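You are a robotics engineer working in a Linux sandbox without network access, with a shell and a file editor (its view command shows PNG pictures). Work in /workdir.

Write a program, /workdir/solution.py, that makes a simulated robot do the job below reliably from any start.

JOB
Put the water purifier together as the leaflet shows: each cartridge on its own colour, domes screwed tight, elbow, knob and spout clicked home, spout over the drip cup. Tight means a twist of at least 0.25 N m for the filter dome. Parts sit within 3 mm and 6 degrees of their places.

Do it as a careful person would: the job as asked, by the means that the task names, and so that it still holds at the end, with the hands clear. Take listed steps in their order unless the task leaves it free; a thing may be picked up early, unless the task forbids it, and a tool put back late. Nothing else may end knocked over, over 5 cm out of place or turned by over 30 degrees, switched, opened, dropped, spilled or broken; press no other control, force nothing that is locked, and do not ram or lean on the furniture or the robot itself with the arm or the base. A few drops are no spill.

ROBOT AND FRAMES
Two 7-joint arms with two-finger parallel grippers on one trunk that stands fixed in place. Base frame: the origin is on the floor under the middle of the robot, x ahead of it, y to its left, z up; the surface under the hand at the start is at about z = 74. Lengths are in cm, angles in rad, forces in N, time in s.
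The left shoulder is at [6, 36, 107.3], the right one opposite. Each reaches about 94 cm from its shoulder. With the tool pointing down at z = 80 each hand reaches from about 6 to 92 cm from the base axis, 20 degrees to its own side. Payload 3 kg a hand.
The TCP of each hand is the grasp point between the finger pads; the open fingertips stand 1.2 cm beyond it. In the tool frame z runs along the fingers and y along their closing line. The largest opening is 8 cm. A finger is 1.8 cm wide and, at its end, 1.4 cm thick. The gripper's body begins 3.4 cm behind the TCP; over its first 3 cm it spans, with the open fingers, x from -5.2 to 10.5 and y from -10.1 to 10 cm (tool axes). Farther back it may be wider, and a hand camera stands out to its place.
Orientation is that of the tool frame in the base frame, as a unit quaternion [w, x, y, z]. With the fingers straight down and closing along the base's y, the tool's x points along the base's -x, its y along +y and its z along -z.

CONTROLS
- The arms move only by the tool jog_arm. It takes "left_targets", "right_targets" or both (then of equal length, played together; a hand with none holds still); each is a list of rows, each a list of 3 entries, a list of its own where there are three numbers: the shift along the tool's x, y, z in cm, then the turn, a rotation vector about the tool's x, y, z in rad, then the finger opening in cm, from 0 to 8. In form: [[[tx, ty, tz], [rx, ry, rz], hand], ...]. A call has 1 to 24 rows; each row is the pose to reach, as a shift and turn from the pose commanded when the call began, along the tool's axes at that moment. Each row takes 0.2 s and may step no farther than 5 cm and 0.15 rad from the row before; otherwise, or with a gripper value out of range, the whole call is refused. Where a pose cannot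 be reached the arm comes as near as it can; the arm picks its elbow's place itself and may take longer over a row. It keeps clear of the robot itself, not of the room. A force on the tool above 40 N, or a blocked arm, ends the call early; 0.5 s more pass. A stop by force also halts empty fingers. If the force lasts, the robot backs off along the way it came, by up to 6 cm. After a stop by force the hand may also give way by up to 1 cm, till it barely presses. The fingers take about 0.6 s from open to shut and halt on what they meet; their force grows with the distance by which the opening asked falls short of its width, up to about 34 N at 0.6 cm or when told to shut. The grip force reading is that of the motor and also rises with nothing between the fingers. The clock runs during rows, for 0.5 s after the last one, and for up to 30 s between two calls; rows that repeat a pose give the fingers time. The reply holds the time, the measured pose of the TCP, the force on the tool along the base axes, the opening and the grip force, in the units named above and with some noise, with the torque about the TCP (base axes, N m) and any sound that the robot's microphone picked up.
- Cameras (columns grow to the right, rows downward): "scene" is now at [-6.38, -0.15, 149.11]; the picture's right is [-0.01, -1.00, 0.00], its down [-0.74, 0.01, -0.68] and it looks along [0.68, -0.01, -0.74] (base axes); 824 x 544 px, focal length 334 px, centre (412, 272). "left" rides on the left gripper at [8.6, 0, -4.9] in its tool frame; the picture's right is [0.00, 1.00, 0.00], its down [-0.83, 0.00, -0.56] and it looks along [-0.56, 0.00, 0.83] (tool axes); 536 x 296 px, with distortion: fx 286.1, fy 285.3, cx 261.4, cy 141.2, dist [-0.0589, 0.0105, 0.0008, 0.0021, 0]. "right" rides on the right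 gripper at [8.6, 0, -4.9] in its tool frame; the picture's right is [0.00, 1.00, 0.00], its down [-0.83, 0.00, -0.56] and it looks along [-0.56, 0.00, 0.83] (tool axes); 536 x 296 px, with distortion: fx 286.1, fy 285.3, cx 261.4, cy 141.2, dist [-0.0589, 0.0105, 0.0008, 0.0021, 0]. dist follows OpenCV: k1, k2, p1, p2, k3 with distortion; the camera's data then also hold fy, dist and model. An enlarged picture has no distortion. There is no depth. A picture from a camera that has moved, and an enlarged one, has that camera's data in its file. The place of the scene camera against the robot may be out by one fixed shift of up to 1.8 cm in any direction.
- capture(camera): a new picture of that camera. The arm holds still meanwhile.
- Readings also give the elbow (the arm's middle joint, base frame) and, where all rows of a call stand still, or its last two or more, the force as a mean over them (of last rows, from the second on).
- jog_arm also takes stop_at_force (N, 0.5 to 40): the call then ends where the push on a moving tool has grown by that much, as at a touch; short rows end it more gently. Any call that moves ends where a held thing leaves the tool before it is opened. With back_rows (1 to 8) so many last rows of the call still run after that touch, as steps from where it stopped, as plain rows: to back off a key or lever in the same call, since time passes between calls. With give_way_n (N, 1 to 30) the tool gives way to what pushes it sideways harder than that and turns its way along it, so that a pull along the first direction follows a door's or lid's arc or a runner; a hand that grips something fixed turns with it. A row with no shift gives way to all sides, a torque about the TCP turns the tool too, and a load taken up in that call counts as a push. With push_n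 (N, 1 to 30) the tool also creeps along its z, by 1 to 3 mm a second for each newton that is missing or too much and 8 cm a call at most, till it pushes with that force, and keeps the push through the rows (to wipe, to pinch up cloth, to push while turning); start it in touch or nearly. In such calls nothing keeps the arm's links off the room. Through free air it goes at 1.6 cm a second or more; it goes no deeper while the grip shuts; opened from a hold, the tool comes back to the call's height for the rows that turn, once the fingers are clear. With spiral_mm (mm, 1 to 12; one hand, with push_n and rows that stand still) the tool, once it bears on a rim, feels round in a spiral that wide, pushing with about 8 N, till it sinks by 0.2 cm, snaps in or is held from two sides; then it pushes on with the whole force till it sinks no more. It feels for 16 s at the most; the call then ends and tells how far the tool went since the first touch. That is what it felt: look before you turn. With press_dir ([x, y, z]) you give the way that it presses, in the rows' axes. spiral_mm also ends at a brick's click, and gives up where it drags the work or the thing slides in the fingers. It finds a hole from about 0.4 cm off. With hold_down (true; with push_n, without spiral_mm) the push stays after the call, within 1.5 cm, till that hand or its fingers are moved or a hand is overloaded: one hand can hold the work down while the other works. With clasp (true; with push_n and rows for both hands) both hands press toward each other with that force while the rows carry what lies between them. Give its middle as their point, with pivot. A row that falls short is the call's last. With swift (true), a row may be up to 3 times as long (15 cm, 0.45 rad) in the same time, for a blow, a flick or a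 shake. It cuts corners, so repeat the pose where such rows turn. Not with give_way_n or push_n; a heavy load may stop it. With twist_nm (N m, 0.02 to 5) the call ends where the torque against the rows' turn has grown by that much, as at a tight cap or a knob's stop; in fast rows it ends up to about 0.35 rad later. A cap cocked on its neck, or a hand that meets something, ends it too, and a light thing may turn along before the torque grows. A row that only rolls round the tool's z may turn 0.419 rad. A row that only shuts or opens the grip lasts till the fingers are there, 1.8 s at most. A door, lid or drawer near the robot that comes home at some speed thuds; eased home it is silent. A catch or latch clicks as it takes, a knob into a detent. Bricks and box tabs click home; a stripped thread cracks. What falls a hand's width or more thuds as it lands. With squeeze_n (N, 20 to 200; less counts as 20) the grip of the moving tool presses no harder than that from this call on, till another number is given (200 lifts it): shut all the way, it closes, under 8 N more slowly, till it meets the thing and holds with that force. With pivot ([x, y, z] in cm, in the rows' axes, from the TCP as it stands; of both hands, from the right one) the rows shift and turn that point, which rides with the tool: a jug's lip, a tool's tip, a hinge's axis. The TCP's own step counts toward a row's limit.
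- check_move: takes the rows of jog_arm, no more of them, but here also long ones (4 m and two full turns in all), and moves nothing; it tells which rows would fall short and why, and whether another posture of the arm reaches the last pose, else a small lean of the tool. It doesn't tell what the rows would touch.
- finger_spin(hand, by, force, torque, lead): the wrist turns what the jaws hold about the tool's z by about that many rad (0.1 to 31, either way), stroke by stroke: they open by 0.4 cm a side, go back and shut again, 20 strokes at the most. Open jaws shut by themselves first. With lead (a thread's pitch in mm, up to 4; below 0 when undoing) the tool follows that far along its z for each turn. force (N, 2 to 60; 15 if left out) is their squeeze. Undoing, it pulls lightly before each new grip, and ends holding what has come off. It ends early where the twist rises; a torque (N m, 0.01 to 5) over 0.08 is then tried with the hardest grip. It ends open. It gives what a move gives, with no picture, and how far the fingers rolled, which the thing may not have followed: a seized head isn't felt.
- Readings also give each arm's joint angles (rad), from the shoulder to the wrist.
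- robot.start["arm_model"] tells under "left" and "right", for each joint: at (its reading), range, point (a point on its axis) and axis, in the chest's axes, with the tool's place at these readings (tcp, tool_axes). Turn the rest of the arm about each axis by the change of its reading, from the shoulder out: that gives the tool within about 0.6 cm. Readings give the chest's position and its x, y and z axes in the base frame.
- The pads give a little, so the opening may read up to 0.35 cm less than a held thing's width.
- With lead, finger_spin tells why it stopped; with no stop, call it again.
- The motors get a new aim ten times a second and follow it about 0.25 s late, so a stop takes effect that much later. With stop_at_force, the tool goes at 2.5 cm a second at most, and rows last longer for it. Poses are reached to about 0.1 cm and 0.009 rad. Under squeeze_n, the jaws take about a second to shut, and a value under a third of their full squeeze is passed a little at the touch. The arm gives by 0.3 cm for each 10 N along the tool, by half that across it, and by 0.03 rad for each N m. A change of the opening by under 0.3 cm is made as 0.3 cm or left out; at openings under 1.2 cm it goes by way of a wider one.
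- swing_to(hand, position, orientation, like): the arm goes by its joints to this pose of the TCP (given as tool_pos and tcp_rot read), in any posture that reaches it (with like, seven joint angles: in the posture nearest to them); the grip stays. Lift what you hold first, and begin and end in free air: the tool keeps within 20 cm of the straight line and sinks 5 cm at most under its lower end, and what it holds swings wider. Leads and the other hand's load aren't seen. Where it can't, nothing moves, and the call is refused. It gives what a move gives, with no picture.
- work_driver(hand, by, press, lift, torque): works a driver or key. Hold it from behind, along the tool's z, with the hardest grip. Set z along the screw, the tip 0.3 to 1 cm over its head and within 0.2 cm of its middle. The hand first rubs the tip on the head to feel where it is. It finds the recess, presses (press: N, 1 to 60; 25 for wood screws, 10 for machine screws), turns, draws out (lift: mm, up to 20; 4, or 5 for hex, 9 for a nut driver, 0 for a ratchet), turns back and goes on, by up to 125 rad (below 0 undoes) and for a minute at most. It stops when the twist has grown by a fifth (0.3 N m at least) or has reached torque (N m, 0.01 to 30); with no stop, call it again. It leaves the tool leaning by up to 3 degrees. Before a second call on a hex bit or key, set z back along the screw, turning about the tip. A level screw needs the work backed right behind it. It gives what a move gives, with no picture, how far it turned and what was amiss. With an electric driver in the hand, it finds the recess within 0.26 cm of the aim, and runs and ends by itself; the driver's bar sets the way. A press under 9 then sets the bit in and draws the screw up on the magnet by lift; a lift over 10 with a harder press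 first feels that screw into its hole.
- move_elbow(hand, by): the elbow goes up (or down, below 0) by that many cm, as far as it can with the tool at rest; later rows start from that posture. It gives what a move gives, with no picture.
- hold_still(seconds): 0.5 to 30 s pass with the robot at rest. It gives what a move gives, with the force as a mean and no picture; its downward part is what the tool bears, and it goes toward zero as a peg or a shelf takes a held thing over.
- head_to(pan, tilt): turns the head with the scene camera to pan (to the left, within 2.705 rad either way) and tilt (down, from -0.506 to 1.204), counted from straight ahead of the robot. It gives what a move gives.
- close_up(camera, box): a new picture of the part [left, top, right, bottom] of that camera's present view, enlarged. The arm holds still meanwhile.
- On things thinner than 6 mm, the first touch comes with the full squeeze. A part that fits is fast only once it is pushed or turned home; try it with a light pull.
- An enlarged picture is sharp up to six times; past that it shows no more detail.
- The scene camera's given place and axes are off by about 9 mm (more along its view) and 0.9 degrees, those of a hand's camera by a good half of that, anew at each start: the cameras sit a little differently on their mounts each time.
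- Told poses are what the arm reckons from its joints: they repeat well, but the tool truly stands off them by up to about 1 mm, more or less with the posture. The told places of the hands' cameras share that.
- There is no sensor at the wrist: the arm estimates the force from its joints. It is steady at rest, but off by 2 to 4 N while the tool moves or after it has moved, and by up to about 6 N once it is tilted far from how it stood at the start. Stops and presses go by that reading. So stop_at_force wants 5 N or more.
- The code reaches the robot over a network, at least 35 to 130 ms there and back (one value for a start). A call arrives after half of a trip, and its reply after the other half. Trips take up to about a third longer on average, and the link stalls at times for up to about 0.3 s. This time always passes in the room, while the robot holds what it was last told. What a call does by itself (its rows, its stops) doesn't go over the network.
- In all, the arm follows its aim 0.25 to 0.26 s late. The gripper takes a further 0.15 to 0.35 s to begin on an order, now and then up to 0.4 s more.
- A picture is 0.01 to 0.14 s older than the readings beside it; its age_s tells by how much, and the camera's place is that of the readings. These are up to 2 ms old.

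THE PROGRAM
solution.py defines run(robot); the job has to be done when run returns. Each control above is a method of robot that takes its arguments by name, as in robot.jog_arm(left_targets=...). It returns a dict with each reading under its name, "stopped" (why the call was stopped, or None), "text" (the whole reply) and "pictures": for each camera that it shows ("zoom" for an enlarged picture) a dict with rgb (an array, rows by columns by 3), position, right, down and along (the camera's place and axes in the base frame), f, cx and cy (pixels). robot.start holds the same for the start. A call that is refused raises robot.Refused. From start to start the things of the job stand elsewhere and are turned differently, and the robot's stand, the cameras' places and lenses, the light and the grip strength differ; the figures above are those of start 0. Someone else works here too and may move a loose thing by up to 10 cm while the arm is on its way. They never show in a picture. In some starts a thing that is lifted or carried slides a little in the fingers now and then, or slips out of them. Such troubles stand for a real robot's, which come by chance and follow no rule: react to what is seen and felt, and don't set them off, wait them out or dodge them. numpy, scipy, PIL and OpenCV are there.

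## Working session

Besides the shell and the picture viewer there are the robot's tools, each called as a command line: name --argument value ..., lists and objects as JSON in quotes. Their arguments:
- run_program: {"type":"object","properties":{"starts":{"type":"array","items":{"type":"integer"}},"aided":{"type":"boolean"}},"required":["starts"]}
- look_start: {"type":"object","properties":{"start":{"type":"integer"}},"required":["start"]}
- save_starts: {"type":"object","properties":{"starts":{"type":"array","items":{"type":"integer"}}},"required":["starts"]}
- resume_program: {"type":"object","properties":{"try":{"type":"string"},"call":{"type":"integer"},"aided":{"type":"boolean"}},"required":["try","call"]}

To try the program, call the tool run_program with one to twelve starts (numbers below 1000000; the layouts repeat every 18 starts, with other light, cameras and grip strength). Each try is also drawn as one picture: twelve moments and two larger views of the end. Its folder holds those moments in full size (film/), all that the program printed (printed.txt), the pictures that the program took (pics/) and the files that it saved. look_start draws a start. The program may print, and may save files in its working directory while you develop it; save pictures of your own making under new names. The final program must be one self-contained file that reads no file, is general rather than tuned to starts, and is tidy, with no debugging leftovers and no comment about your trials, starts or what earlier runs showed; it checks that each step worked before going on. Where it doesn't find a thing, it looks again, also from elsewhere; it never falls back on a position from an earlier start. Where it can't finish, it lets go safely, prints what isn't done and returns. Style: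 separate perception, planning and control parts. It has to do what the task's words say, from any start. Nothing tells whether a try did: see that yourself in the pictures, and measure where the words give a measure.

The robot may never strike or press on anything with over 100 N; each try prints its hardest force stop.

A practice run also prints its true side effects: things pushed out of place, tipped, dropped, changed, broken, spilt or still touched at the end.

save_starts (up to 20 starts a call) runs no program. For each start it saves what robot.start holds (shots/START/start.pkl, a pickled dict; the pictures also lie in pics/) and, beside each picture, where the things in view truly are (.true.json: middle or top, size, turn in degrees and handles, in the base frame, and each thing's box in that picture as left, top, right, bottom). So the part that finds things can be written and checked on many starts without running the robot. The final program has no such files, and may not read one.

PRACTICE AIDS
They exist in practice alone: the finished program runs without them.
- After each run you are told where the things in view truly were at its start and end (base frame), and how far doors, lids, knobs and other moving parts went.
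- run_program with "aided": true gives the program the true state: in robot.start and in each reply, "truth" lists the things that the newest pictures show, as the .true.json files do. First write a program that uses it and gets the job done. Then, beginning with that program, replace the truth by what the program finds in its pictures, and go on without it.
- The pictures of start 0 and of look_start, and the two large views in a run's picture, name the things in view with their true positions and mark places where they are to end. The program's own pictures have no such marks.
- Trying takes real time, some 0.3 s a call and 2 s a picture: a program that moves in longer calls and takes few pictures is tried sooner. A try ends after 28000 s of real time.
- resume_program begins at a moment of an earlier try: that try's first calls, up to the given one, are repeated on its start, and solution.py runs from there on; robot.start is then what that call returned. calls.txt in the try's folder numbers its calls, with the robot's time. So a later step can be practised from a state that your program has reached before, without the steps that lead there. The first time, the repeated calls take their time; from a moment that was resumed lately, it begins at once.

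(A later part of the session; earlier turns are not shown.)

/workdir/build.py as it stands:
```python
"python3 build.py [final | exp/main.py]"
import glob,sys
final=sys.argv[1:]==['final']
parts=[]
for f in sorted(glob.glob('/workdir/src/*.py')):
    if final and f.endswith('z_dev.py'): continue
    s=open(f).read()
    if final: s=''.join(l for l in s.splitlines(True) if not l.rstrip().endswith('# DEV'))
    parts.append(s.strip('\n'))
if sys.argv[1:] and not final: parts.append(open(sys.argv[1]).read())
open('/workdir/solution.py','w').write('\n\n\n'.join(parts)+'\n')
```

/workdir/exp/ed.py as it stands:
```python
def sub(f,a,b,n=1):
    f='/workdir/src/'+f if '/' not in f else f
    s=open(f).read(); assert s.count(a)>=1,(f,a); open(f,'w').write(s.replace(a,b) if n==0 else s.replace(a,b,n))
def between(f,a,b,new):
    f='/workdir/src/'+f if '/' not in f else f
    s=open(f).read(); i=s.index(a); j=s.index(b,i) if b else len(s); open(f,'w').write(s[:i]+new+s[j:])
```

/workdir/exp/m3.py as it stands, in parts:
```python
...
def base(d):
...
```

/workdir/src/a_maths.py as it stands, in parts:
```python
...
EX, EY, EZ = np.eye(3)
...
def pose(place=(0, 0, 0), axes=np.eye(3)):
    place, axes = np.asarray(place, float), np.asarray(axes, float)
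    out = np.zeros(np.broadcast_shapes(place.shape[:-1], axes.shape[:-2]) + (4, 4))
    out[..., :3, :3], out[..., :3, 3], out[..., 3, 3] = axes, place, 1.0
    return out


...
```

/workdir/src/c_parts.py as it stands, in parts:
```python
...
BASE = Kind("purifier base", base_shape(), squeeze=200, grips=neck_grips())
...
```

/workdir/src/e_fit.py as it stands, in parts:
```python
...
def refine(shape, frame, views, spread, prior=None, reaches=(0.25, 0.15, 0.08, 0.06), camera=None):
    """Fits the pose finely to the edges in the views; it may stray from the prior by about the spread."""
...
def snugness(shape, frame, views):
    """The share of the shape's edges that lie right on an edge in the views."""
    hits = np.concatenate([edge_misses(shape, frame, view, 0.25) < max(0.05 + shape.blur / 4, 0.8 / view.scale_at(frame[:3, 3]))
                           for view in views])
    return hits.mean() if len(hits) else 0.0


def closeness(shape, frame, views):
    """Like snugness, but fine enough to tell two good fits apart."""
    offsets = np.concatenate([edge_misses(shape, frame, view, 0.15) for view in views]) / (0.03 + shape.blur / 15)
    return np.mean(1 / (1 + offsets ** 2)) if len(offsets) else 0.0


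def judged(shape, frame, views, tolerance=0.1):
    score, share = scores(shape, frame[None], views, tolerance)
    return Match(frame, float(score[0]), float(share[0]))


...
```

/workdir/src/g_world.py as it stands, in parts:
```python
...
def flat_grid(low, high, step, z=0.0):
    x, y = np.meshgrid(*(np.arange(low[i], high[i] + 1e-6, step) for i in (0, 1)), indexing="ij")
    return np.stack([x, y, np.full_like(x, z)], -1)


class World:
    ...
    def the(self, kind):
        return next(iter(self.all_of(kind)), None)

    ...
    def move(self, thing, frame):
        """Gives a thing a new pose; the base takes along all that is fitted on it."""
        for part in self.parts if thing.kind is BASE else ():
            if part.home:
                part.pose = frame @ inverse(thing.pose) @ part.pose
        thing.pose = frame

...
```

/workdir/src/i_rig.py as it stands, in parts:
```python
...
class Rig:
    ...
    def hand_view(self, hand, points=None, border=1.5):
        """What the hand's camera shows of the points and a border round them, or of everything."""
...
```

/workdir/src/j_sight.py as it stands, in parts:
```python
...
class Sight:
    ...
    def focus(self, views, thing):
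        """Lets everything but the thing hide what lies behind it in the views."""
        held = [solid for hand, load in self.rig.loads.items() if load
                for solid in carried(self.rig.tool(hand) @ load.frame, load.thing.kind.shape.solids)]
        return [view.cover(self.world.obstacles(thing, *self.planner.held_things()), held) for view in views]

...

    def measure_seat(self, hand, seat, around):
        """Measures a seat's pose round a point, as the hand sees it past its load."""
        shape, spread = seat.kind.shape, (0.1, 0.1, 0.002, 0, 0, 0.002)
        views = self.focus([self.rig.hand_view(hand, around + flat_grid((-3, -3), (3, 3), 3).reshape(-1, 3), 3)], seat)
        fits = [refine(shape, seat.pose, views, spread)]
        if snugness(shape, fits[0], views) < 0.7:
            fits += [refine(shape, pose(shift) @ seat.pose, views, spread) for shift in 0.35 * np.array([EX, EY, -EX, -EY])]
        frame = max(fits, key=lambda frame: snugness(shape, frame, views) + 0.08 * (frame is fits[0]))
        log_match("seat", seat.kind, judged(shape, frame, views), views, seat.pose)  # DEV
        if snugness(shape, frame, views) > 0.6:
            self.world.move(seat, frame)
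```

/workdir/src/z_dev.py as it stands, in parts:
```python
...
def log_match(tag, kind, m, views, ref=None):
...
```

```bash
cd /workdir && cat src/k_skills.py src/l_job.py
```

```text
# ======================================================================================
# Control: picking, placing and fastening
# ======================================================================================

HOVER = 1.0                      # height over a seat at which a part is lined up with it
FIRM_PUSHES = (26.0, 33.0)       # N
TIGHT = 0.4                      # N m; the 0.25 that a dome needs, and a margin
MOST_STROKES = 60


class Skills:
    """What one hand does with one part. Each skill checks its result, and raises a Setback if that is wrong."""

    def __init__(self, rig, world, planner, sight):
        self.rig, self.world, self.planner, self.sight = rig, world, planner, sight
        self.last_visit = None

    # ---- Coming and going ----

    def approach(self, visit, thing, height, target):
        """Takes the hand through the air and, if its target is still there, down till it is that high over a visit."""
        rig, planner, hand = self.rig, self.planner, visit.hand
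        self.last_visit, way = visit, planner.way_down(hand, visit)
        entry = rig.arms[hand].follow(paced(way[::-1], 3.0), visit.posture)[0][-1]
        rig.travel(planner, hand, entry, lambda posture: planner.can_follow(hand, way, posture, thing))
        if not planner.can_follow(hand, way, rig.posture(hand), thing):
            raise Setback(f"the {hand} arm cannot come down from where it is")
        if target:
            self.sight.confirm(hand, target)
        if not rig.loads[hand]:
            rig.openings[hand] = visit.grip.opening
        rig.move(hand, [*way[:2], raised(way[2], height)], CAREFUL)

    def withdraw(self, hand, back=0.0):
        """Backs the hand off along its fingers, and raises it over the parts."""
        rig = self.rig
        start = backed(rig.aims[hand], back)
        above, entry = self.planner.aloft(start, self.planner.swept_balls(hand))
        rig.move(hand, [start, raised(start, min(1.5, above[2, 3] - start[2, 3]))], 0.6)
        rig.move(hand, [above, entry], 2.5)
        self.last_visit = None

    # ---- Picking ----

    def close_on(self, visit, thing, squeeze):
        rig, hand = self.rig, visit.hand
        self.approach(visit, thing, 3.0, thing)
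        self.sight.confirm(hand, thing)
        rig.lead(hand, [backed(visit.tool, visit.grip.back), visit.tool], 0.4, stop_at_force=TOUCH)
        if rig.miss(hand, visit.tool) > 0.3:
            raise Setback(f"the fingers met something on their way to the {thing.kind.name}")
        rig.set_fingers(hand, 0.0, squeeze_n=squeeze)

    def grasp(self, visit, thing):
        self.close_on(visit, thing, thing.kind.squeeze)
        if not self.rig.holds(visit.hand, visit.grip):
            raise Setback(f"the fingers missed the {thing.kind.name}")
        self.rig.loads[visit.hand] = Load(thing, visit.grip, inverse(visit.tool) @ unspun(visit.part, thing.pose))

    def pick(self, visit, thing):
        self.grasp(visit, thing)
        self.withdraw(visit.hand)
        self.rig.heard = ""
        self.sight.measure_load(visit.hand)
        self.sight.watch(visit.hand)

    # ---- Drawing things over the table ----

    def roll_out(self, visit, thing, berth):
        """Sets the shut fingertips on the part and rolls it toward the berth; it goes about half as far as they do."""
        rig, hand = self.rig, visit.hand
        self.approach(visit, thing, 1.5, thing)
        if rig.feel(hand, raised(visit.tool, -1.3), 5.0) < -1.15:
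            raise Setback(f"the fingertips missed the {thing.kind.name}")
        rig.rub(hand, berth.rest @ inverse(thing.pose) @ rig.aims[hand], 6.0)
        thing.pose = blend(thing.pose, berth.rest, [0.55])[0]
        self.planner.failed.append(visit.tool)
        self.withdraw(hand)

    def drag(self, visit, thing, berth):
        """Pinches the part lightly, however it comes to lie between the fingers, and drags it to the berth."""
        rig, hand = self.rig, visit.hand
        self.close_on(visit, thing, 20)
        if rig.width(hand) < 0.3 or not rig.lead(hand, [berth.rest @ inverse(thing.pose) @ visit.tool], 0.4, stop_at_force=15.0):
            raise Setback(f"the {thing.kind.name} does not come along")
        thing.pose = berth.rest
        rig.set_fingers(hand, visit.grip.opening)
        self.withdraw(hand, visit.grip.back)

    def haul(self, visit, base, berth):
        """Draws the base over the table by one of its necks."""
        rig, hand = self.rig, visit.hand
        self.grasp(visit, base)
        try:
            rig.lead(hand, [berth.rest @ inverse(base.pose) @ visit.tool], 0.2, stop_at_force=30.0)
        finally:
            self.let_go(hand, rig.tool(hand), berth)
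        self.sight.measure_base(hand, 1.0)

    # ---- Placing ----

    def line_up(self, hand, place, seat, height):
        """Brings the load exactly over a place on its seat; returns the tool's pose that puts it there."""
        rig = self.rig
        self.sight.measure_load(hand)
        if seat:
            self.sight.measure_seat(hand, seat, (seat.pose @ place)[:3, 3])
        load, target = rig.loads[hand], seat.pose @ place if seat else place
        if load.thing.kind.shape.fold > 1:
            target = unspun(target, rig.tool(hand) @ load.frame)
        tool = target @ inverse(load.frame)
        rig.trim(hand, raised(tool, height))
        return tool

    def lower(self, visit, berth):
        """Lowers the load till it touches its berth, and makes sure that it has gone in."""
        rig, hand, seat = self.rig, visit.hand, berth.seat
        thing, entry = rig.loads[hand].thing, min(berth.depth, 1.6)
        place, inside = inverse(seat.pose) @ visit.part if seat else visit.part, max(0.3, entry - 0.3) if seat else 0.8
        self.approach(visit, thing, berth.depth + HOVER + 0.5, seat)
        tool = self.line_up(hand, place, seat, berth.depth + HOVER)
        if berth.depth > entry:
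            if rig.feel(hand, raised(tool, HOVER), stride=0.4) > 0.3:
                raise Setback(f"the {thing.kind.name} does not pass over what is under it")
            tool = self.line_up(hand, place, seat, HOVER)
        for attempt in range(3):
            if rig.feel(hand, raised(tool, -0.1)) >= inside and attempt and seat:
                rig.rub(hand, rig.aims[hand], TOUCH, spiral_mm=4)
                tool = raised(rig.tool(hand), -rig.height_over(hand, tool))
            say('left %.2f' % rig.height_over(hand, tool), (rig.tool(hand) - tool)[:2, 3].round(2))  # DEV
            rig.check_load(hand)
            may_stick = attempt and thing.kind is STOPPER        # it would pull its cartridge up with it
            if rig.height_over(hand, tool) < inside or may_stick:
                return tool
            rig.move(hand, [raised(tool, entry + HOVER)], 0.6)
            tool = self.line_up(hand, place, seat, entry + HOVER)
        raise Setback(f"the {thing.kind.name} does not go in")

    def deliver(self, hand, berths):
        """Lowers the load into the best of the berths; returns the tool's pose there, and that berth."""
        visit, berth = self.planner.placing(hand, berths) if berths else (None, None)
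        if visit is None:
            raise Setback(f"the {self.rig.loads[hand].thing.kind.name} cannot be put there as it is held")
        return self.lower(visit, berth), berth

    def centre(self, hand, tool, berth):
        """Shifts the load, and with it a seat that has play, to the middle of the berth; returns the tool's pose there."""
        shift = pose((berth.release - tool @ self.rig.loads[hand].frame)[:3, 3] * (1, 1, 0))
        self.rig.lead(hand, [shift @ tool], 0.2, stop_at_force=TOUCH)
        self.world.move(berth.seat, shift @ berth.seat.pose)
        return shift @ tool

    def let_go(self, hand, tool, berth):
        """Leaves the load, which has been brought to its berth by that pose of the tool."""
        rig = self.rig
        (thing, grip, frame), rig.loads[hand] = rig.loads[hand], None
        self.world.move(thing, berth.rest @ inverse(berth.release) @ tool @ frame)
        rig.set_fingers(hand, grip.opening)
        self.withdraw(hand, grip.back)

    def carry(self, visit, thing, berth):
        self.pick(visit, thing)
        self.let_go(visit.hand, *self.deliver(visit.hand, [berth]))

    def put_down(self, hand):
        """Leaves the load on a free part of the table, or failing that on whatever is under it."""
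        rig, planner, thing = self.rig, self.planner, self.rig.loads[hand].thing
        for berths in (planner.berths(thing, [[hand]], False), planner.berths(thing, [[hand]], True), planner.makeshifts(hand)):
            try:
                tool, berth = self.deliver(hand, berths)
                break
            except Setback:
                self.withdraw(hand)
        else:
            rig.feel(hand, raised(rig.aims[hand], TABLE_Z - rig.aims[hand][2, 3]), stride=0.5)
            tool, berth = rig.tool(hand), Berth(np.eye(4), np.eye(4))
        self.let_go(hand, tool, berth)

    # ---- Fastening; each tells whether the load is home ----

    def settle(self, hand, tool):
        return self.rig.height_over(hand, tool) < 0.3

    def push(self, hand, tool):
        for force, gap in zip(FIRM_PUSHES, (0.08, 0.2)):
            if self.rig.height_over(hand, tool) > gap:
                self.rig.press(hand, tool, force)
        return self.settle(hand, tool)

    def click(self, hand, tool):
        for force in FIRM_PUSHES:
            if "snap" not in self.rig.heard:
                self.rig.press(hand, tool, force)
        return "snap" in self.rig.heard

    def screw(self, hand, tool):
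        """A dome that gets tight before it is down sits askew or on something, and is undone again."""
        rig, load = self.rig, self.rig.loads[hand]
        rig.feel(hand, raised(rig.aims[hand], -0.6))
        due = min(DOME_SINK + rig.height_over(hand, tool), THREAD)
        upright = unspun(pose((*(tool @ load.frame)[:2, 3], rig.tool(hand)[2, 3])) @ DOWN, rig.tool(hand))
        sunk, tight = self.wind(hand, upright, due + 0.4)
        say('screwed %.2f of %.2f' % (sunk, due), tight)  # DEV
        if tight and sunk > due - 0.25:
            return True
        self.wind(hand, raised(upright, -sunk), -THREAD)
        return False

    def wind(self, hand, upright, depth):
        """Turns the load stroke by stroke till it has sunk or risen so far, or is tight; returns both findings."""
        rig, sunk, inward, stiff = self.rig, 0.0, depth > 0, False
        first, last = sorted(self.planner.roll_range(hand, upright), reverse=not inward)
        for _ in range(MOST_STROKES):
            rig.loosen_grip(hand)
            rig.roll(hand, first - rig.roll_from(hand, upright))
            rig.trim(hand, raised(upright, -sunk) @ spin(first))
            if stiff and self.tighten(hand):
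                return sunk, True
            rig.set_fingers(hand, 0.0, squeeze_n=20 if inward else 200)
            rig.check_load(hand)
            gripped = rig.tool(hand)
            easy = rig.roll(hand, last - rig.roll_from(hand, upright), LEAD, twist_nm=TIGHT if inward else 5.0)
            sunk += LEAD * (rig.roll_from(hand, upright) - first)
            upright = pose(((gripped + rig.tool(hand)) / 2 - upright)[:3, 3] * (1, 1, 0)) @ upright      # the axis as felt
            stiff = inward and (not easy or sunk > depth - 0.35)
            if abs(sunk) > abs(depth):
                break
        return sunk, False

    def tighten(self, hand):
        """Twists the load in tiny steps and lets go; tells whether it came to resist as a tight dome does.

        The torque reading drifts, so the twist is taken as what the reading loses when the fingers open.
        """
        rig, idle = self.rig, self.rig.twist(hand)
        rig.set_fingers(hand, 0.0, squeeze_n=200)
        for _ in range(24):
            if rig.twist(hand) < idle + 1.4 * TIGHT:
                rig.roll(hand, 0.016)
        held = rig.twist(hand)
        rig.loosen_grip(hand)
        say('twist %.2f' % (held - rig.twist(hand)), idle, held)  # DEV
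        return held - rig.twist(hand) > TIGHT

    # ---- After a setback ----

    def unseat(self, hand):
        """Lifts the load out of its seat if a light pull will do; tells whether it did."""
        rig, start = self.rig, self.rig.aims[hand]
        loose = rig.lead(hand, [raised(start, 1.5)], 0.2, stop_at_force=TOUCH)
        if not loose:
            rig.lead(hand, [start], 0.2)
        return loose

    def recover(self):
        """Gets both hands up in the air, and empty."""
        rig, hand, back = self.rig, self.rig.busy_hand, 0.0
        if hand is None:
            return
        if self.last_visit:
            self.planner.failed.append(self.last_visit.tool)
            back = self.last_visit.grip.back * (rig.miss(hand, self.last_visit.tool) < 3)
        if load := rig.loads[hand]:
            rig.set_fingers(hand, 0.0)
            width, load.thing.score = rig.width(hand), 0.0
            rig.loads[hand] = load._replace(grip=load.grip._replace(width=width)) if width > 0.2 else None
            if not rig.loads[hand]:
                self.world.things.remove(load.thing)
        if not rig.loads[hand] and rig.openings[hand] < 1:
            rig.set_fingers(hand, min(rig.width(hand) + 1.3, 8.0))
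        self.withdraw(hand, 0.0 if rig.loads[hand] else back)
        if rig.loads[hand]:
            self.put_down(hand)
# ======================================================================================
# The job: the leaflet's steps, one after the other
# ======================================================================================

PATIENCE = 7               # setbacks that one step may suffer
MOST_MOVES = 24            # moves that one step may take


class Job:
    def __init__(self, robot):
        self.rig, self.world = Rig(robot), World()
        DEVLOG['world'], DEVLOG['job'] = self.world, self  # DEV
        self.planner = Planner(self.world, self.rig)
        self.sight = Sight(self.rig, self.world, self.planner)
        self.skills = Skills(self.rig, self.world, self.planner, self.sight)
        self.tactics = None

    def measured_move(self, step, goal):
        """The next move, planned after a close look at the part that it concerns."""
        measured = [self.world.the(BASE)]
        while True:
            move = self.tactics.next_move(step, goal)
            things = [move.thing] if move else self.tactics.loose(step.kind)
            thing = next((thing for thing in things if thing not in measured), None)
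            if thing is None and move is None:
                raise Setback(f"no {step.kind.name} can be " + ("taken to its place" if things else "seen"))
            if thing is None:
                return move
            self.sight.refresh(thing, move and move.visit)
            measured.append(thing)

    def advance(self, step):
        """Makes one move toward the step's end."""
        goal = self.tactics.goal_of(step)
        for part in self.tactics.loose(step.kind):
            if step.fasten == "settle" and self.tactics.lodged(part, goal.rest):
                part.pose = goal.rest
                if self.sits(part, step):
                    return
        move = self.measured_move(step, goal)
        log_plan(step, *move[:4], goal, move.skill)  # DEV
        if move.berth is goal:
            self.fit(step, move.thing, move.visit, goal)
        else:
            getattr(self.skills, move.skill)(move.visit, move.thing, move.berth)

    def sits(self, part, step):
        """Counts the step as done by the part if a close look bears that out."""
        part.home, part.score = step, 0.0
        self.sight.check_seat(part)
        return part.home is step

    def fit(self, step, part, visit, goal):
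        """Brings the part to its seat unless it is in it already, takes it home, and checks that it sits there."""
        skills, hand = self.skills, visit.hand
        lodged = step.fasten != "settle" and self.tactics.lodged(part, goal.release)
        if lodged:
            skills.grasp(visit, part)
            tool = raised(visit.tool, goal.release[2, 3] - visit.part[2, 3])
        else:
            skills.pick(visit, part)
            tool, _ = skills.deliver(hand, [goal])
            if step.seat:
                tool = skills.centre(hand, tool, goal)
        try:
            home = getattr(skills, step.fasten)(hand, tool) or (lodged and skills.settle(hand, raised(tool, -step.sink)))
        except Setback:
            home = lodged = False
        say('home', home, 'left %.2f' % self.rig.height_over(hand, tool))  # DEV
        if lodged and not home and skills.unseat(hand):
            self.world.doubt_all_under(part)
            raise Setback(f"the {part.kind.name} does not go home, and is taken out again")
        skills.let_go(hand, tool, goal)
        if not (home and self.sits(part, step)):
            raise Setback(f"the {part.kind.name} is not home")

    def look_round(self):
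        """Surveys the table; if that fails, again with the head turned aside."""
        pan, tilt = self.rig.readings["head pan, tilt"]
        for aside in (0.0, -0.25, 0.25):
            try:
                if aside:
                    self.rig.call("head_to", pan=pan + aside, tilt=tilt)
                self.sight.survey()
                self.tactics = Tactics(self.world, self.planner)
                snapshot(self, 'world.pkl')  # DEV
                return
            except Setback as setback:
                print(f"Setback: {setback}.")

    def assemble(self):
        """Works through the steps, and ends with a look at the whole. After a setback it takes stock first."""
        moves, setbacks, reviewed, shaken = Counter(), Counter(), False, False
        while self.tactics.open_steps() or not reviewed:
            step = next(iter(self.tactics.open_steps()), None)
            if setbacks[id(step)] > PATIENCE or moves[id(step)] > MOST_MOVES:
                return
            try:
                if shaken or step is None:
                    self.skills.recover()
                    self.sight.review()
                    reviewed, shaken = True, False
                else:
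                    reviewed = False
                    moves[id(step)] += 1
                    self.advance(step)
            except Exception as setback:
                print(f"Setback: {setback}.")
                log_setback(setback)  # DEV
                setbacks[id(step)] += 1
                shaken = True

    def leave(self):
        """Lets go of everything, takes the hands clear, and tells what is not done."""
        for action in (self.skills.recover, lambda: self.rig.park(self.planner)):
            try:
                action()
            except Setback as setback:
                print(f"Setback: {setback}.")
        if self.tactics is None:
            print("Nothing is done: the purifier's base could not be measured.")
        elif self.tactics.open_steps():
            print("Not fitted:", ", ".join(step.kind.name for step in self.tactics.open_steps()) + ".")
        else:
            print("The purifier is put together.")


def run(robot):
    job = Job(robot)
    try:
        job.look_round()
        if job.tactics:
            job.assemble()
    finally:
        job.leave()
        log_end(job)  # DEV
```

```bash
cd /workdir && cat src/e_fit.py; cat exp/cupseat2.py; grep -n "def move" -A14 src/g_world.py
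```

```text
# ======================================================================================
# Perception: matching shapes to pictures
# ======================================================================================

# Lowest and highest brightness, warmth and greenness of each colour, counted from the table's.
TONE_RANGES = {
    "white": ((0.25, -0.6, 0.06), (3.0, -0.1, 0.2)),
    "black": ((-5.0, -0.7, 0.04), (-0.42, 0.15, 0.2)),
    "slate": ((-5.0, -0.7, 0.04), (0.3, 0.15, 0.2)),
    "orange": ((-2.0, 0.5, -0.22), (1.0, 3.0, 0.04)),
    "blue": ((-2.0, -4.0, 0.08), (0.7, -0.9, 1.0)),
    "red": ((-2.0, 0.3, -1.0), (0.7, 2.0, -0.26)),
    "deck": ((0.3, -0.8, 0.08), (1.2, -0.48, 0.2)),
    "wood": ((-0.1, 0.0, 0.055), (0.7, 0.6, 0.13)),
    "metal": ((-2.0, -0.6, 0.08), (2.0, 0.3, 0.3)),
    "glass": ((-0.6, -0.65, 0.06), (0.5, -0.15, 0.25)),
    "felt": ((-0.25, -0.52, 0.06), (0.85, 0.05, 0.15)),
    "table": ((-0.9, -0.2, -0.05), (0.35, 0.3, 0.025)),
}
TONE_LOW, TONE_HIGH = (np.array([TONE_RANGES[colour][end] for colour in COLOURS], np.float32) for end in (0, 1))
SHEEN = np.float32([{"metal": 0.7, "glass": 0.5, "white": 0.2}.get(colour, 0) for colour in COLOURS])   # takes any tone
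TONE_SLACK = np.array([0.25, 0.12, 0.035], np.float32)

GROUPS = np.r_[np.arange(0, EDGE_COUNT + 1, 16), EDGE_COUNT + SKIN_COUNT, EDGE_COUNT + SKIN_COUNT + HALO_COUNT]

Match = namedtuple("Match", "pose score share")       # share: how much of the shape was in sight
Sightings = namedtuple("Sightings", "view points planes weights")
RANDOM = np.random.default_rng(0)


def likeness(view, tones, colours):
    """How well tones from the view fit colours (given by their numbers), from 0 to 1."""
    tones = tones - view.table_tone
    outside = np.maximum(TONE_LOW[colours] - tones, tones - TONE_HIGH[colours]) / TONE_SLACK
    return np.clip(1 - np.maximum(np.maximum(outside[..., 0], outside[..., 1]), outside[..., 2]), 0, 1)


def evidence(shape, poses, view, tolerance):
    """For each pose the support by each sector of the edges, by skin and by halo, and the share of each that is in sight."""
    template, poses = shape.as_seen(poses, view.eye)
    local = (inverse(view.frame) @ poses).astype(np.float32)
    points = local[:, :3, :3] @ template.points + local[:, :3, 3:]
    tangents = local[:, :3, :3] @ template.tangents
    depth = np.maximum(points[:, 2], 1e-3)
    flat = points[:, :2] / depth[:, None]
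    row, column, seen = view.cells(np.moveaxis(flat, 1, 2) * np.float32(view.f) + view.middle.astype(np.float32), depth)
    run = tangents[:, :2] - flat[:, :, :EDGE_COUNT] * tangents[:, 2:]
    way = np.round(np.arctan2(run[:, 1], run[:, 0]) * (EDGE_WAYS / np.pi)).astype(np.int32) % EDGE_WAYS
    edges = view.edge_map(np.hypot(tolerance, shape.blur) * view.f / np.median(local[:, 2, 3].clip(5)))
    support = np.empty(seen.shape, np.float32)
    support[:, :EDGE_COUNT] = edges[way, row[:, :EDGE_COUNT], column[:, :EDGE_COUNT]] / np.float32(255)
    support[:, EDGE_COUNT:] = likeness(view, view.tones[row[:, EDGE_COUNT:], column[:, EDGE_COUNT:]], template.colours)
    support[:, EDGE_COUNT:] = np.maximum(np.abs(support[:, EDGE_COUNT:] - (np.arange(SKIN_COUNT + HALO_COUNT) >= SKIN_COUNT)),
                                         SHEEN[template.colours])
    return np.stack([np.add.reduceat(values, GROUPS[:-1], 1, np.float32) / np.diff(GROUPS) for values in (support * seen, seen)])


def scores(shape, poses, views, tolerance):
    """How well each pose fits the views (0 to 1), and how much of the shape the best view has in sight."""
    total, share = np.zeros((2, len(poses), len(GROUPS) - 1)), np.zeros(len(poses))
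    for view, start in itertools.product(views, range(0, len(poses), 2000)):
        some = np.s_[start:start + 2000]
        found = evidence(shape, poses[some], view, tolerance)
        total[:, some] += found
        share[some] = np.maximum(share[some], found[1, :, :-2].mean(1))
    doubt = 0.08 * len(views) + 0.3 * (1 - share[:, None])
    *sectors, skin, halo = ((total[0] + doubt * (0.3, 0.3, 0.3, 0.3, 0.3, 0.4, 0.7)) / (total[1] + doubt)).T
    edges = np.exp(np.mean(np.log(np.add(sectors, 0.03)), 0)) - 0.03
    return edges * (0.15 + 0.85 * skin) * (0.6 + 0.4 * halo), share


def distinct(shape, poses, values, count, apart):
    """The best poses that differ from each other by that much at some point of the shape."""
    probes = shape.centre + shape.size * np.array([EZ, -EZ] + ([] if shape.fold > 1 else [EX]))
    order = np.argsort(-values)
    marks, chosen = apply(poses[order], probes), []
    while len(order) and len(chosen) < count:
        chosen.append(order[0])
        keep = norm(marks - marks[0]).max(1) > apart
        order, marks = order[keep], marks[keep]
    return poses[chosen]


def climb(shape, poses, views, spread, tolerances, crowd=100):
    """Improves each pose by sampling round it; the spread gives shifts and turns along the base's axes."""
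    spread = np.asarray(spread, float)
    centres = apply(poses, shape.centre)[:, None]
    mean, sigma = np.zeros((len(poses), 1, 6)), np.tile(spread, (len(poses), 1, 1))
    rows, best = np.arange(len(poses))[:, None], np.zeros((len(poses), 1, 6))
    for tolerance in tolerances:
        steps = np.concatenate([best, mean, mean + sigma * RANDOM.normal(size=(len(poses), crowd, 6))], 1)
        tried = nudged(poses[:, None], steps, centres)
        values = scores(shape, tried.reshape(-1, 4, 4), views, tolerance)[0]
        values = values.reshape(steps.shape[:2]) * (1 - 0.004 * np.sum((steps / (spread + 1e-9)) ** 2, -1))
        order = np.argsort(-values, 1)
        elite = steps[rows, order[:, :crowd // 10]]
        best, mean = elite[:, :1], elite.mean(1, keepdims=True)
        sigma = 0.75 * elite.std(1, keepdims=True) + 0.2 * sigma
    return tried[rows[:, 0], order[:, 0]]


def sightings(shape, frame, view, reach):
    """Finds the shape's edges in the view, within reach of where the pose puts them."""
    edges = shape.outline(apply(inverse(frame), view.eye))
    edges = edges[(edges[:, 6] > 0) & view.shows(apply(frame, edges[:, :3]))]
    if len(edges) < 6:
        return Sightings(view, np.zeros((0, 3)), np.zeros((0, 3)), np.zeros(0))
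    pixels, depth = view.project(apply(frame, edges[:, :3]))
    along = unit(view.project(apply(frame, edges[:, :3] + 0.01 * edges[:, 3:6]))[0] - pixels)
    across, scale = along[:, ::-1] * (1, -1), view.f / np.median(depth)
    span = max(2.0, reach * scale)
    offsets, profile = np.arange(-span - 1, span + 1.01, 0.5), 0
    for shift in (-2, -1, 0, 1, 2):
        grid = (pixels[:, None] + offsets[:, None] * across[:, None] + shift * along[:, None]).astype(np.float32)
        profile += cv2.remap(view.contrast, grid[..., 0], grid[..., 1], cv2.INTER_LINEAR, None, cv2.BORDER_REPLICATE)
    slope = norm(profile[:, 2:] - profile[:, :-2]) / 5
    before, crest, after = slope[:, :-2], slope[:, 1:-1], slope[:, 2:]
    merit = np.sqrt(crest) * np.exp(-(offsets[2:-2] / span) ** 2) * ((crest >= after) & (crest > before))
    pick = np.arange(len(edges)), merit.argmax(1)
    fine = 0.25 * (before - after)[pick] / np.minimum((before - 2 * crest + after)[pick], -1e-9)
    found = pixels + (offsets[2:-2][pick[1]] + np.clip(fine, -0.5, 0.5))[:, None] * across
    planes = unit(np.cross(np.column_stack([(found - view.middle) / view.f, np.ones(len(found))]),
                           np.column_stack([along, np.zeros(len(found))])))
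    weights = ramp(crest[pick], 0.012, 0.05) * (merit[pick] > 0)
    return Sightings(view, edges[:, :3], planes, weights / (0.02 + 0.6 / scale) ** 2 * min(1, 50 / len(edges)))


def misses(frame, seen):
    """By how many cm the shape's edges miss the edges that were seen."""
    return np.sum(apply(inverse(seen.view.frame) @ frame, seen.points) * seen.planes, -1)


def offset_of(frame, reference, centre):
    """The shift of the centre and the turn that lead from the reference to the pose."""
    return np.r_[apply(frame, centre) - apply(reference, centre), turn_vector(frame[:3, :3] @ reference[:3, :3].T)]


def misplacement(shape, frame, place):
    """The shift and the turn by which a pose is off a place, leaving out turns that do not matter."""
    return offset_of(unspun(frame, place) if shape.fold > 1 else frame, place, shape.centre)


def adjust(shape, frame, all_seen, prior, spread, tolerance, camera=None):
    """The pose that best explains the sightings; with a camera, its mount's error is found as well."""
    stiffness = 1 / np.maximum(np.r_[spread, camera.mount_spread if camera else np.zeros(6)], 1e-5) ** 2
    for softness in (3, 2, 1, 1):
        centre = apply(frame, shape.centre)
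        drift = offset_of(camera.mount_error, np.eye(4), np.zeros(3)) if camera else np.zeros(6)
        normal, pull = np.diag(stiffness), -stiffness * np.r_[offset_of(frame, prior, shape.centre), drift]
        for seen in all_seen:
            points, planes = apply(frame, seen.points), seen.planes @ seen.view.frame[:3, :3].T
            told_points, told_planes = (vectors @ seen.view.told[:3, :3] for vectors in (points - seen.view.eye, planes))
            mine = seen.view.camera is camera
            rows = np.hstack([planes, np.cross(points - centre, planes),
                              -told_planes * mine, -np.cross(told_points, told_planes) * mine])
            miss = misses(frame, seen)
            weights = seen.weights / (1 + (miss / (softness * max(tolerance, 0.7 / seen.view.scale_at(centre)))) ** 2) ** 2
            normal, pull = normal + rows.T @ (rows * weights[:, None]), pull - rows.T @ (weights * miss)
        step = np.linalg.solve(normal, pull)
        frame = nudged(frame, step[:6], centre)
        if camera:
            camera.mount_error = nudged(camera.mount_error, step[6:])
    return frame


def refine(shape, frame, views, spread, prior=None, reaches=(0.25, 0.15, 0.08, 0.06), camera=None):
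    """Fits the pose finely to the edges in the views; it may stray from the prior by about the spread."""
    prior = frame if prior is None else prior
    for reach in reaches:
        all_seen = [sightings(shape, frame, view, reach) for view in views]
        frame = adjust(shape, frame, all_seen, prior, spread, reach / 3, camera)
    return frame


def edge_misses(shape, frame, view, reach):
    """By how many cm each edge of the shape misses an edge in the view; endless where there is none."""
    seen = sightings(shape, frame, view, reach)
    return np.where(seen.weights > 0, np.abs(misses(frame, seen)), np.inf)


def snugness(shape, frame, views):
    """The share of the shape's edges that lie right on an edge in the views."""
    hits = np.concatenate([edge_misses(shape, frame, view, 0.25) < max(0.05 + shape.blur / 4, 0.8 / view.scale_at(frame[:3, 3]))
                           for view in views])
    return hits.mean() if len(hits) else 0.0


def closeness(shape, frame, views):
    """Like snugness, but fine enough to tell two good fits apart."""
    offsets = np.concatenate([edge_misses(shape, frame, view, 0.15) for view in views]) / (0.03 + shape.blur / 15)
    return np.mean(1 / (1 + offsets ** 2)) if len(offsets) else 0.0


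def judged(shape, frame, views, tolerance=0.1):
    score, share = scores(shape, frame[None], views, tolerance)
    return Match(frame, float(score[0]), float(share[0]))


def best_fit(shape, guesses, views, spread, count=4):
    """The best match that grows from the best few of the guesses, which may be off by the spread."""
    coarse = max(1.2 * spread[0], 0.15)
    values = scores(shape, guesses, views, coarse)[0]
    tolerances = np.geomspace(coarse, 0.12, 5 if coarse < 0.6 else 7)
    starts = climb(shape, distinct(shape, guesses, values, count, 0.6 + 0.1 * shape.size), views, spread, tolerances)
    values = scores(shape, starts, views, 0.12)[0]
    fits = [refine(shape, start, views, 1.5 * np.asarray(spread)) for start in starts[values >= 0.8 * values.max()]]
    return max((judged(shape, frame, views) for frame in fits), key=lambda match: match.score)


def wary_fit(shape, expected, guesses, views, spread, widest):
    """The match near the expected pose, unless one that grows from the guesses fits the edges clearly better."""
    starts = distinct(shape, guesses, scores(shape, guesses, views, 0.15)[0], 8, 0.3)
    fits = [refine(shape, expected, views, spread)] + [refine(shape, start, views, widest, expected) for start in (expected, *starts)]
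    worths = [closeness(shape, fit, views) - 0.06 * norm(misplacement(shape, fit, expected) * (1, 1, 1, 5, 5, 5)) for fit in fits]
    worths[0] += 0.07
    return judged(shape, fits[np.argmax(worths)], views)
from p1 import *
import re
for f in sorted(glob.glob('/workdir/runs/0[34][05-7]*/log.txt')):
    L=open(f).read().split('\n'); run=f.split('/')[3]
    for i,l in enumerate(L):
        m=re.search(r'seat #(\d+) drip cup.* \[(.*?)\] tilt',l)
        if not m: continue
        left=next((x.split()[2] for x in L[i:i+14] if x.split()[1:2]==['left']),'?')
        v,W,S,d=load_view(run,int(m[1])); hand=d['cam']; tool=d['tool'][hand]; cup=W.the(CUP); base=W.the(BASE); grid=W.the(GRID)
        g=re.search(r'\[(.*?)\] tilt',L[i-1]); c=apply(tool,np.array(eval(g[1]))); G=pose(c-GRID.shape.centre)
        held=carried(G,GRID.shape.solids); sp=(0.1,0.1,0.002,0,0,0.002)
        v.cover(W.obstacles(base,grid),held); fits=[refine(BASE.shape,base.pose,[v],sp)]
        if snugness(BASE.shape,fits[0],[v])<.7: fits+=[refine(BASE.shape,pose(s)@base.pose,[v],sp) for s in .35*np.array([EX,EY,-EX,-EY])]
        B=max(fits,key=lambda fr:snugness(BASE.shape,fr,[v])+.08*(fr is fits[0])); sn=snugness(BASE.shape,B,[v])
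        nom=B@CUP_RIM; v.cover(W.obstacles(cup,grid),held)
        old=np.array(eval(m[2]))[:2]; R=np.array([unit(tool[:2,0]),unit(tool[:2,1])])
        Cs=[refine(CUP.shape,pose(s)@nom,[v],sp,reaches=(.15,.1,.06)) for s in .2*np.array([0*EX,EX,EY,-EX,-EY])]; out={}
        for C in Cs: out[tuple((R@(C-nom)[:2,3]).round(1).tolist())]='%.2f/%.2f'%(snugness(CUP.shape,C,[v]),closeness(CUP.shape,C,[v]))
        print(run[9:],m[1],left,'old',(R@(old-nom[:2,3])).round(2),out)
72:    def move(self, thing, frame):
73-        """Gives a thing a new pose; the base takes along all that is fitted on it."""
74-        for part in self.parts if thing.kind is BASE else ():
75-            if part.home:
76-                part.pose = frame @ inverse(thing.pose) @ part.pose
77-        thing.pose = frame
78-
79-    def solids(self, *without):
80-        return [solid for thing in self.things if thing not in without for solid in thing.solids]
81-
82-    def obstacles(self, *without):
83-        """All that the robot has to keep clear of, but the table top."""
84-        return self.solids(*without) + self.walls + self.clutter
85-
86-    def tall_obstacles(self):
```

```bash
cd /workdir && cat src/h_tactics.py; grep -n "def seated_fit" -B1 -A22 src/g_world.py; grep -n "CUP_RIM" src/*.py
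```

```text
# ======================================================================================
# Planning: the leaflet's steps, and which part to move next
# ======================================================================================

# A step: the part's pose on the base when it is let go, how far it sinks after that, how deep it
# reaches into its seat, the skill that takes it home, and the step whose part is its seat, if the base is not.
Step = namedtuple("Step", "kind place sink depth fasten seat", defaults=[None])


def leaflet_steps(paint):
    cup = Step(CUP, CUP_RIM, 0, 0.5, "settle")
    return [*(Step(RING, neck, neck[2, 3] - DECK, 0.6, "settle") for neck in NECKS),
            *(Step(CARTRIDGES[paint[index]], neck, 0, 1.6, "push") for index, neck in enumerate(NECKS)),
            *(Step(STOPPER, raised(neck, CARTRIDGE_HEIGHT), 0, 1.0, "push") for neck in NECKS),
            *(Step(DOME, neck, DOME_SINK, CARTRIDGE_HEIGHT + 1.7, "screw") for neck in NECKS),
            Step(KNOB, KNOB_STEM, 0, 1.1, "click"),
            Step(ELBOW, ELBOW_SOCKET @ spin(np.pi), 0, 1.2, "click"),
            cup, Step(GRID, raised(CUP_RIM, CUP_HEIGHT - GRID_STEP), 0, GRID_STEP, "settle", cup),
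            Step(SPOUT, SPOUT_SOCKET @ spin(np.pi), 0, 1.2, "click")]


def best_of(moves):
    return min(filter(None, moves), key=lambda move: move.cost, default=None)


def dearer(move, extra):
    return move and move._replace(cost=move.cost + extra)


class Tactics:
    """Keeps to the order of the steps, and makes room where the parts lie too close for the hand."""

    def __init__(self, world, planner):
        self.world, self.planner, self.steps = world, planner, leaflet_steps(world.paint)
        self.safe = {}             # where parts lie that can wait there for their turn
        self.stuck = {}            # during which step there was no way to put a part aside

    def part_of(self, step):
        return next((part for part in self.world.parts if part.home is step), None)

    def open_steps(self):
        return [step for step in self.steps if not self.part_of(step)]

    def loose(self, *kinds):
        return [part for part in self.world.all_of(*kinds or KIT) if not part.home]

    def astray(self, part):
        """Whether a loose part lies on the base."""
        return distances(self.world.the(BASE).solids[0], np.array([*part.centre[:2], TABLE_Z + 1])) < 0

    def lodged(self, part, place):
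        """Whether a loose part stands at a place in its seat, or only a little above it."""
        offset = misplacement(part.kind.shape, part.pose, place)
        return norm(offset[:2]) < 0.4 and offset[2] < 0.6 and norm(offset[3:]) < 0.09

    def fixed(self):
        return [thing for thing in self.world.things if thing.home or thing.kind not in KIT]

    def goal_of(self, step):
        base = self.world.the(BASE)
        release = base.pose @ step.place
        return Berth(release, raised(release, -step.sink), self.part_of(step.seat) if step.seat else base, step.depth)

    def outlook(self, part, reserved=()):
        """A planner for the time when the part's turn comes at the latest; it keeps off the reserved places."""
        steps = self.open_steps()
        turn = max(index for index, step in enumerate(steps) if step.kind is part.kind)
        fitted = [Thing(step.kind, self.goal_of(step).rest) for step in steps[:turn]]
        margins = [solid._replace(radius=solid.radius + 0.5) for thing in fitted for solid in thing.solids]
        return self.planner.among(self.fixed() + fitted + [part], [*margins, *reserved])

    def clearing(self, part, options, pinned=(), reserved=(), stuck=()):
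        """The best of a planner's options for the part, or else a move that takes a loose part out of their way."""
        kept, blockers = self.fixed() + [part, *pinned, *stuck], []
        if move := best_of(options(self.planner, part)):
            return move
        wanted = best_of(options(self.planner.among(kept), part))
        if not wanted or len(pinned) > 1:
            return None
        others = [other for other in self.loose() if other not in kept and norm(other.centre - part.centre) < 35]
        for other in sorted(others, key=lambda other: (bool(self.planner.picks(other)), -norm(other.centre - part.centre))):
            move = best_of(options(self.planner.among(kept + [other]), part))
            (kept if move else blockers).append(other)
            wanted = move or wanted
        move = best_of(self.aside(other, (*pinned, part), [*reserved, *self.planner.footprint(wanted)]) for other in blockers)
        if blockers and not move:
            return self.clearing(part, options, pinned, reserved, (*stuck, *blockers))
        return dearer(move, 8 * len(blockers))

    def room_for(self, part, pinned=(), reserved=()):
        """A move that helps a hand to get at the part: another part goes aside, or this one is drawn out."""
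        if self.planner.picks(part):
            return None
        move = self.clearing(part, Planner.lifts, pinned, reserved)
        if move and move.cost < 30:
            return move
        return best_of([move, dearer(self.clearing(part, Planner.strokes, pinned, reserved), 20)])

    def aside(self, part, pinned=(), reserved=()):
        """A move toward putting the part where it can wait for its turn."""
        later = self.outlook(part, reserved)
        for step in reversed(self.open_steps()):
            if step.kind is part.kind and (move := self.planner.transfer(part, self.goal_of(step), later)):
                return move
        return self.room_for(part, pinned, reserved)

    def endangered(self, part):
        """Whether the growing purifier will keep the hand from the part."""
        if norm(self.safe.get(part, np.inf) - part.centre) < 0.5:
            return False
        if self.astray(part):
            return True
        later = self.outlook(part)
        if later.picks(part) or (not self.planner.among(self.fixed() + [part]).picks(part) and later.strokes(part)):
            self.safe[part] = part.centre
            return False
        return True

    def next_move(self, step, goal):
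        """The next move toward the step's goal; None if there is none."""
        if step.kind is RING and (move := self.clearing(self.world.the(BASE), Planner.hauls)):
            return move
        for part in self.loose():
            if part.kind is not step.kind and self.stuck.get(part) is not step and self.endangered(part):
                if move := self.aside(part):
                    return move
                self.stuck[part] = step
        for astray in (True, False):
            parts = [part for part in self.loose(step.kind) if self.astray(part) == astray]
            if move := best_of(self.planner.transfer(part, goal) for part in parts) or best_of(map(self.room_for, parts)):
                return move
        return None
334-
335:def seated_fit(shape, place, views):
336-    """The match of a part that should sit at a place, but may stand higher, beside it or askew."""
337-    shifts = np.vstack([flat_grid((-1.2, -1.2), (1.2, 1.2), 0.3, z).reshape(-1, 3) for z in np.arange(0, 2, 0.3)])
338-    sway = min(0.2, 0.6 / shape.size)
339-    askew = best_fit(shape, pose(shifts) @ place, views, (0.25, 0.25, 0.25, sway, sway, sway)).pose
340-    return wary_fit(shape, place, np.array([askew]), views, np.repeat([0.12, 0.02], 3), np.repeat([0.6, sway], 3))
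341-
342-
343-def clutter_in(world, view, least_area=0):
344-    """Boxes round what else the view shows on the table."""
345-    grid = flat_grid(world.table_bounds[0] + 2, world.table_bounds[1] + (-2, 30), 1.0)
346-    tones, seen = view.cover(claimed=world.solids()).tones_at(apply(world.table, grid))
347-    foreign = (seen & (likeness(view, tones, COLOURS.index("table")) < 0.3)).astype(np.uint8)
348-    foreign = cv2.morphologyEx(cv2.morphologyEx(foreign, cv2.MORPH_CLOSE, np.ones((3, 3), np.uint8)),
349-                               cv2.MORPH_OPEN, np.ones((6, 6), np.uint8))
350-    count, labels = cv2.connectedComponents(foreign)
351-    boxes = []
352-    for label in range(1, count):
353-        points = grid[labels == label]
354-        height = 5.0 if len(points) < 1000 else 28.0
355-        for front in np.arange(points[:, 0].min(), points[:, 0].max(), 10) if len(points) > least_area else ():
356-            strip = points[(points[:, 0] >= front) & (points[:, 0] <= front + 10)]
357-            boxes.append(cuboid(strip.min(0) - (1, 1, 0), strip.max(0) + (0, 0, height), world.table))
src/c_parts.py:9:KNOB_STEM, CUP_RIM = pose((-4.5, -5.3, 3.2)), pose((4.0, -5.3, DECK))
src/c_parts.py:32:    shape.lathe([(3.2, 0), (3.2, 0.5), (3.0, 0.5), (2.8, 0)], None, CUP_RIM, soft=(0, 3))
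src/c_parts.py:34:                        cylinder(3.2, 0, 0.5, CUP_RIM))
src/h_tactics.py:11:    cup = Step(CUP, CUP_RIM, 0, 0.5, "settle")
src/h_tactics.py:18:            cup, Step(GRID, raised(CUP_RIM, CUP_HEIGHT - GRID_STEP), 0, GRID_STEP, "settle", cup),
src/j_sight.py:5:BASE_MARKS = np.array([frame[:3, 3] for frame in (*NECKS, ELBOW_SOCKET, SPOUT_SOCKET, KNOB_STEM, CUP_RIM)])
```

```bash
cd /workdir && cp -r src exp/old/src_ctx12 && ./exp/t <<'EOF'
from ed import *
s=open('/workdir/src/j_sight.py').read()
i=s.index('    def measure_seat(self')
s=s[:i]+'''    def measure_seat(self, hand, seat, around):
        """Measures a seat's pose round a point, as the hand sees it past its load; a fitted part, by way of the base."""
        view = self.rig.hand_view(hand, around + flat_grid((-3, -3), (3, 3), 3).reshape(-1, 3), 3)
        fixture = self.world.the(BASE) if seat.home else seat
        frame = slid_fit(fixture.kind.shape, fixture.pose, self.focus([view], fixture))
        log_match("seat", fixture.kind, judged(fixture.kind.shape, frame, [view]), [view], fixture.pose)  # DEV
        self.world.move(fixture, frame)
        if seat.home:
            before = seat.pose  # DEV
            seat.pose = play_fit(seat.kind.shape, frame @ seat.home.place, self.focus([view], seat))
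            log_match("seat", seat.kind, judged(seat.kind.shape, seat.pose, [view]), [view], before)  # DEV
'''
open('/workdir/src/j_sight.py','w').write(s)
sub('g_world.py','''def clutter_in(world''','''def slid_fit(shape, frame, views):
    """The pose of a fixture that may have slid a little; the old one if the views do not show it well."""
    fits = [refine(shape, frame, views, SLIDE)]
    if snugness(shape, fits[0], views) < 0.7:
        fits += [refine(shape, pose(shift) @ frame, views, SLIDE) for shift in 0.35 * SIDEWAYS]
    best = max(fits, key=lambda fit: snugness(shape, fit, views) + 0.08 * (fit is fits[0]))
    return best if snugness(shape, best, views) > 0.6 else frame


def play_fit(shape, place, views):
    """The pose of a part that stands at a place with some play."""
    starts = [place, *(pose(0.2 * SIDEWAYS) @ place)]
    fits = [refine(shape, start, views, SLIDE, reaches=(0.15, 0.1, 0.06)) for start in starts]
    return max(fits, key=lambda fit: closeness(shape, fit, views))


def clutter_in(world''')
EOF
sed -n 1,30p src/g_world.py; grep -n "SIDEWAYS\|SLIDE" src/*.py
```

```text
# ======================================================================================
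# Perception: what is known of the table and the things on it
# ======================================================================================

SURE, LIKELY = 0.5, 0.28      # scores of a match
SEAM = 0.3                    # width of the dark seam between the table and the wall
FIRST_DOUBT = 4.0             # how far off things may be before the cameras are calibrated


class Thing:
    """A part or a fixture at its pose."""

    def __init__(self, kind, frame, score=1.0):
        self.kind, self.pose, self.score = kind, frame, score
        self.home = None           # the step of the job by which it has been fitted

    @property
    def solids(self):
        return carried(self.pose, self.kind.shape.solids)

    @property
    def hull(self):
        return apply(self.pose, self.kind.shape.hull)

    @property
    def centre(self):
        return apply(self.pose, self.kind.shape.centre)

    @property
    def rolls(self):
src/g_world.py:345:    fits = [refine(shape, frame, views, SLIDE)]
src/g_world.py:347:        fits += [refine(shape, pose(shift) @ frame, views, SLIDE) for shift in 0.35 * SIDEWAYS]
src/g_world.py:354:    starts = [place, *(pose(0.2 * SIDEWAYS) @ place)]
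src/g_world.py:355:    fits = [refine(shape, start, views, SLIDE, reaches=(0.15, 0.1, 0.06)) for start in starts]
```

```bash
cd /workdir && ./exp/t <<'EOF'
from ed import *
sub('g_world.py','''before the cameras are calibrated
''','''before the cameras are calibrated
SLIDE = (0.1, 0.1, 0.002, 0, 0, 0.002)        # how far a pose strays when a thing slides a little
SIDEWAYS = np.array([EX, EY, -EX, -EY])
''')
EOF
python3 build.py && ls runs | tail -8; for r in 040_start109 040_start127 040_start113; do echo == $r; grep -n "SETBACK" runs/$r/log.txt | cut -c1-200; done
```

```text
039_start89
040_start109
040_start113
040_start114
040_start115
040_start127
040_start133
mc
== 040_start109
887:3456 SETBACK the knob is not home
1089:4156 SETBACK the drip grid is not home
1153:4404 SETBACK the drip grid is not home
1217:4698 SETBACK the drip grid is not home
1423:5077 SETBACK no drip cup can be seen
== 040_start127
417: 987 SETBACK the fingers met something on their way to the stopper
419: 989 SETBACK the left hand did not get where it should (None)
== 040_start113
465:1684 SETBACK the right hand did not get where it should (stopped in row 12 (right hand): the held thing left the tool; the commanded pose is now the measured one)
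759:3144 SETBACK the hose elbow has moved
951:3741 SETBACK the spout cannot be put there as it is held
```

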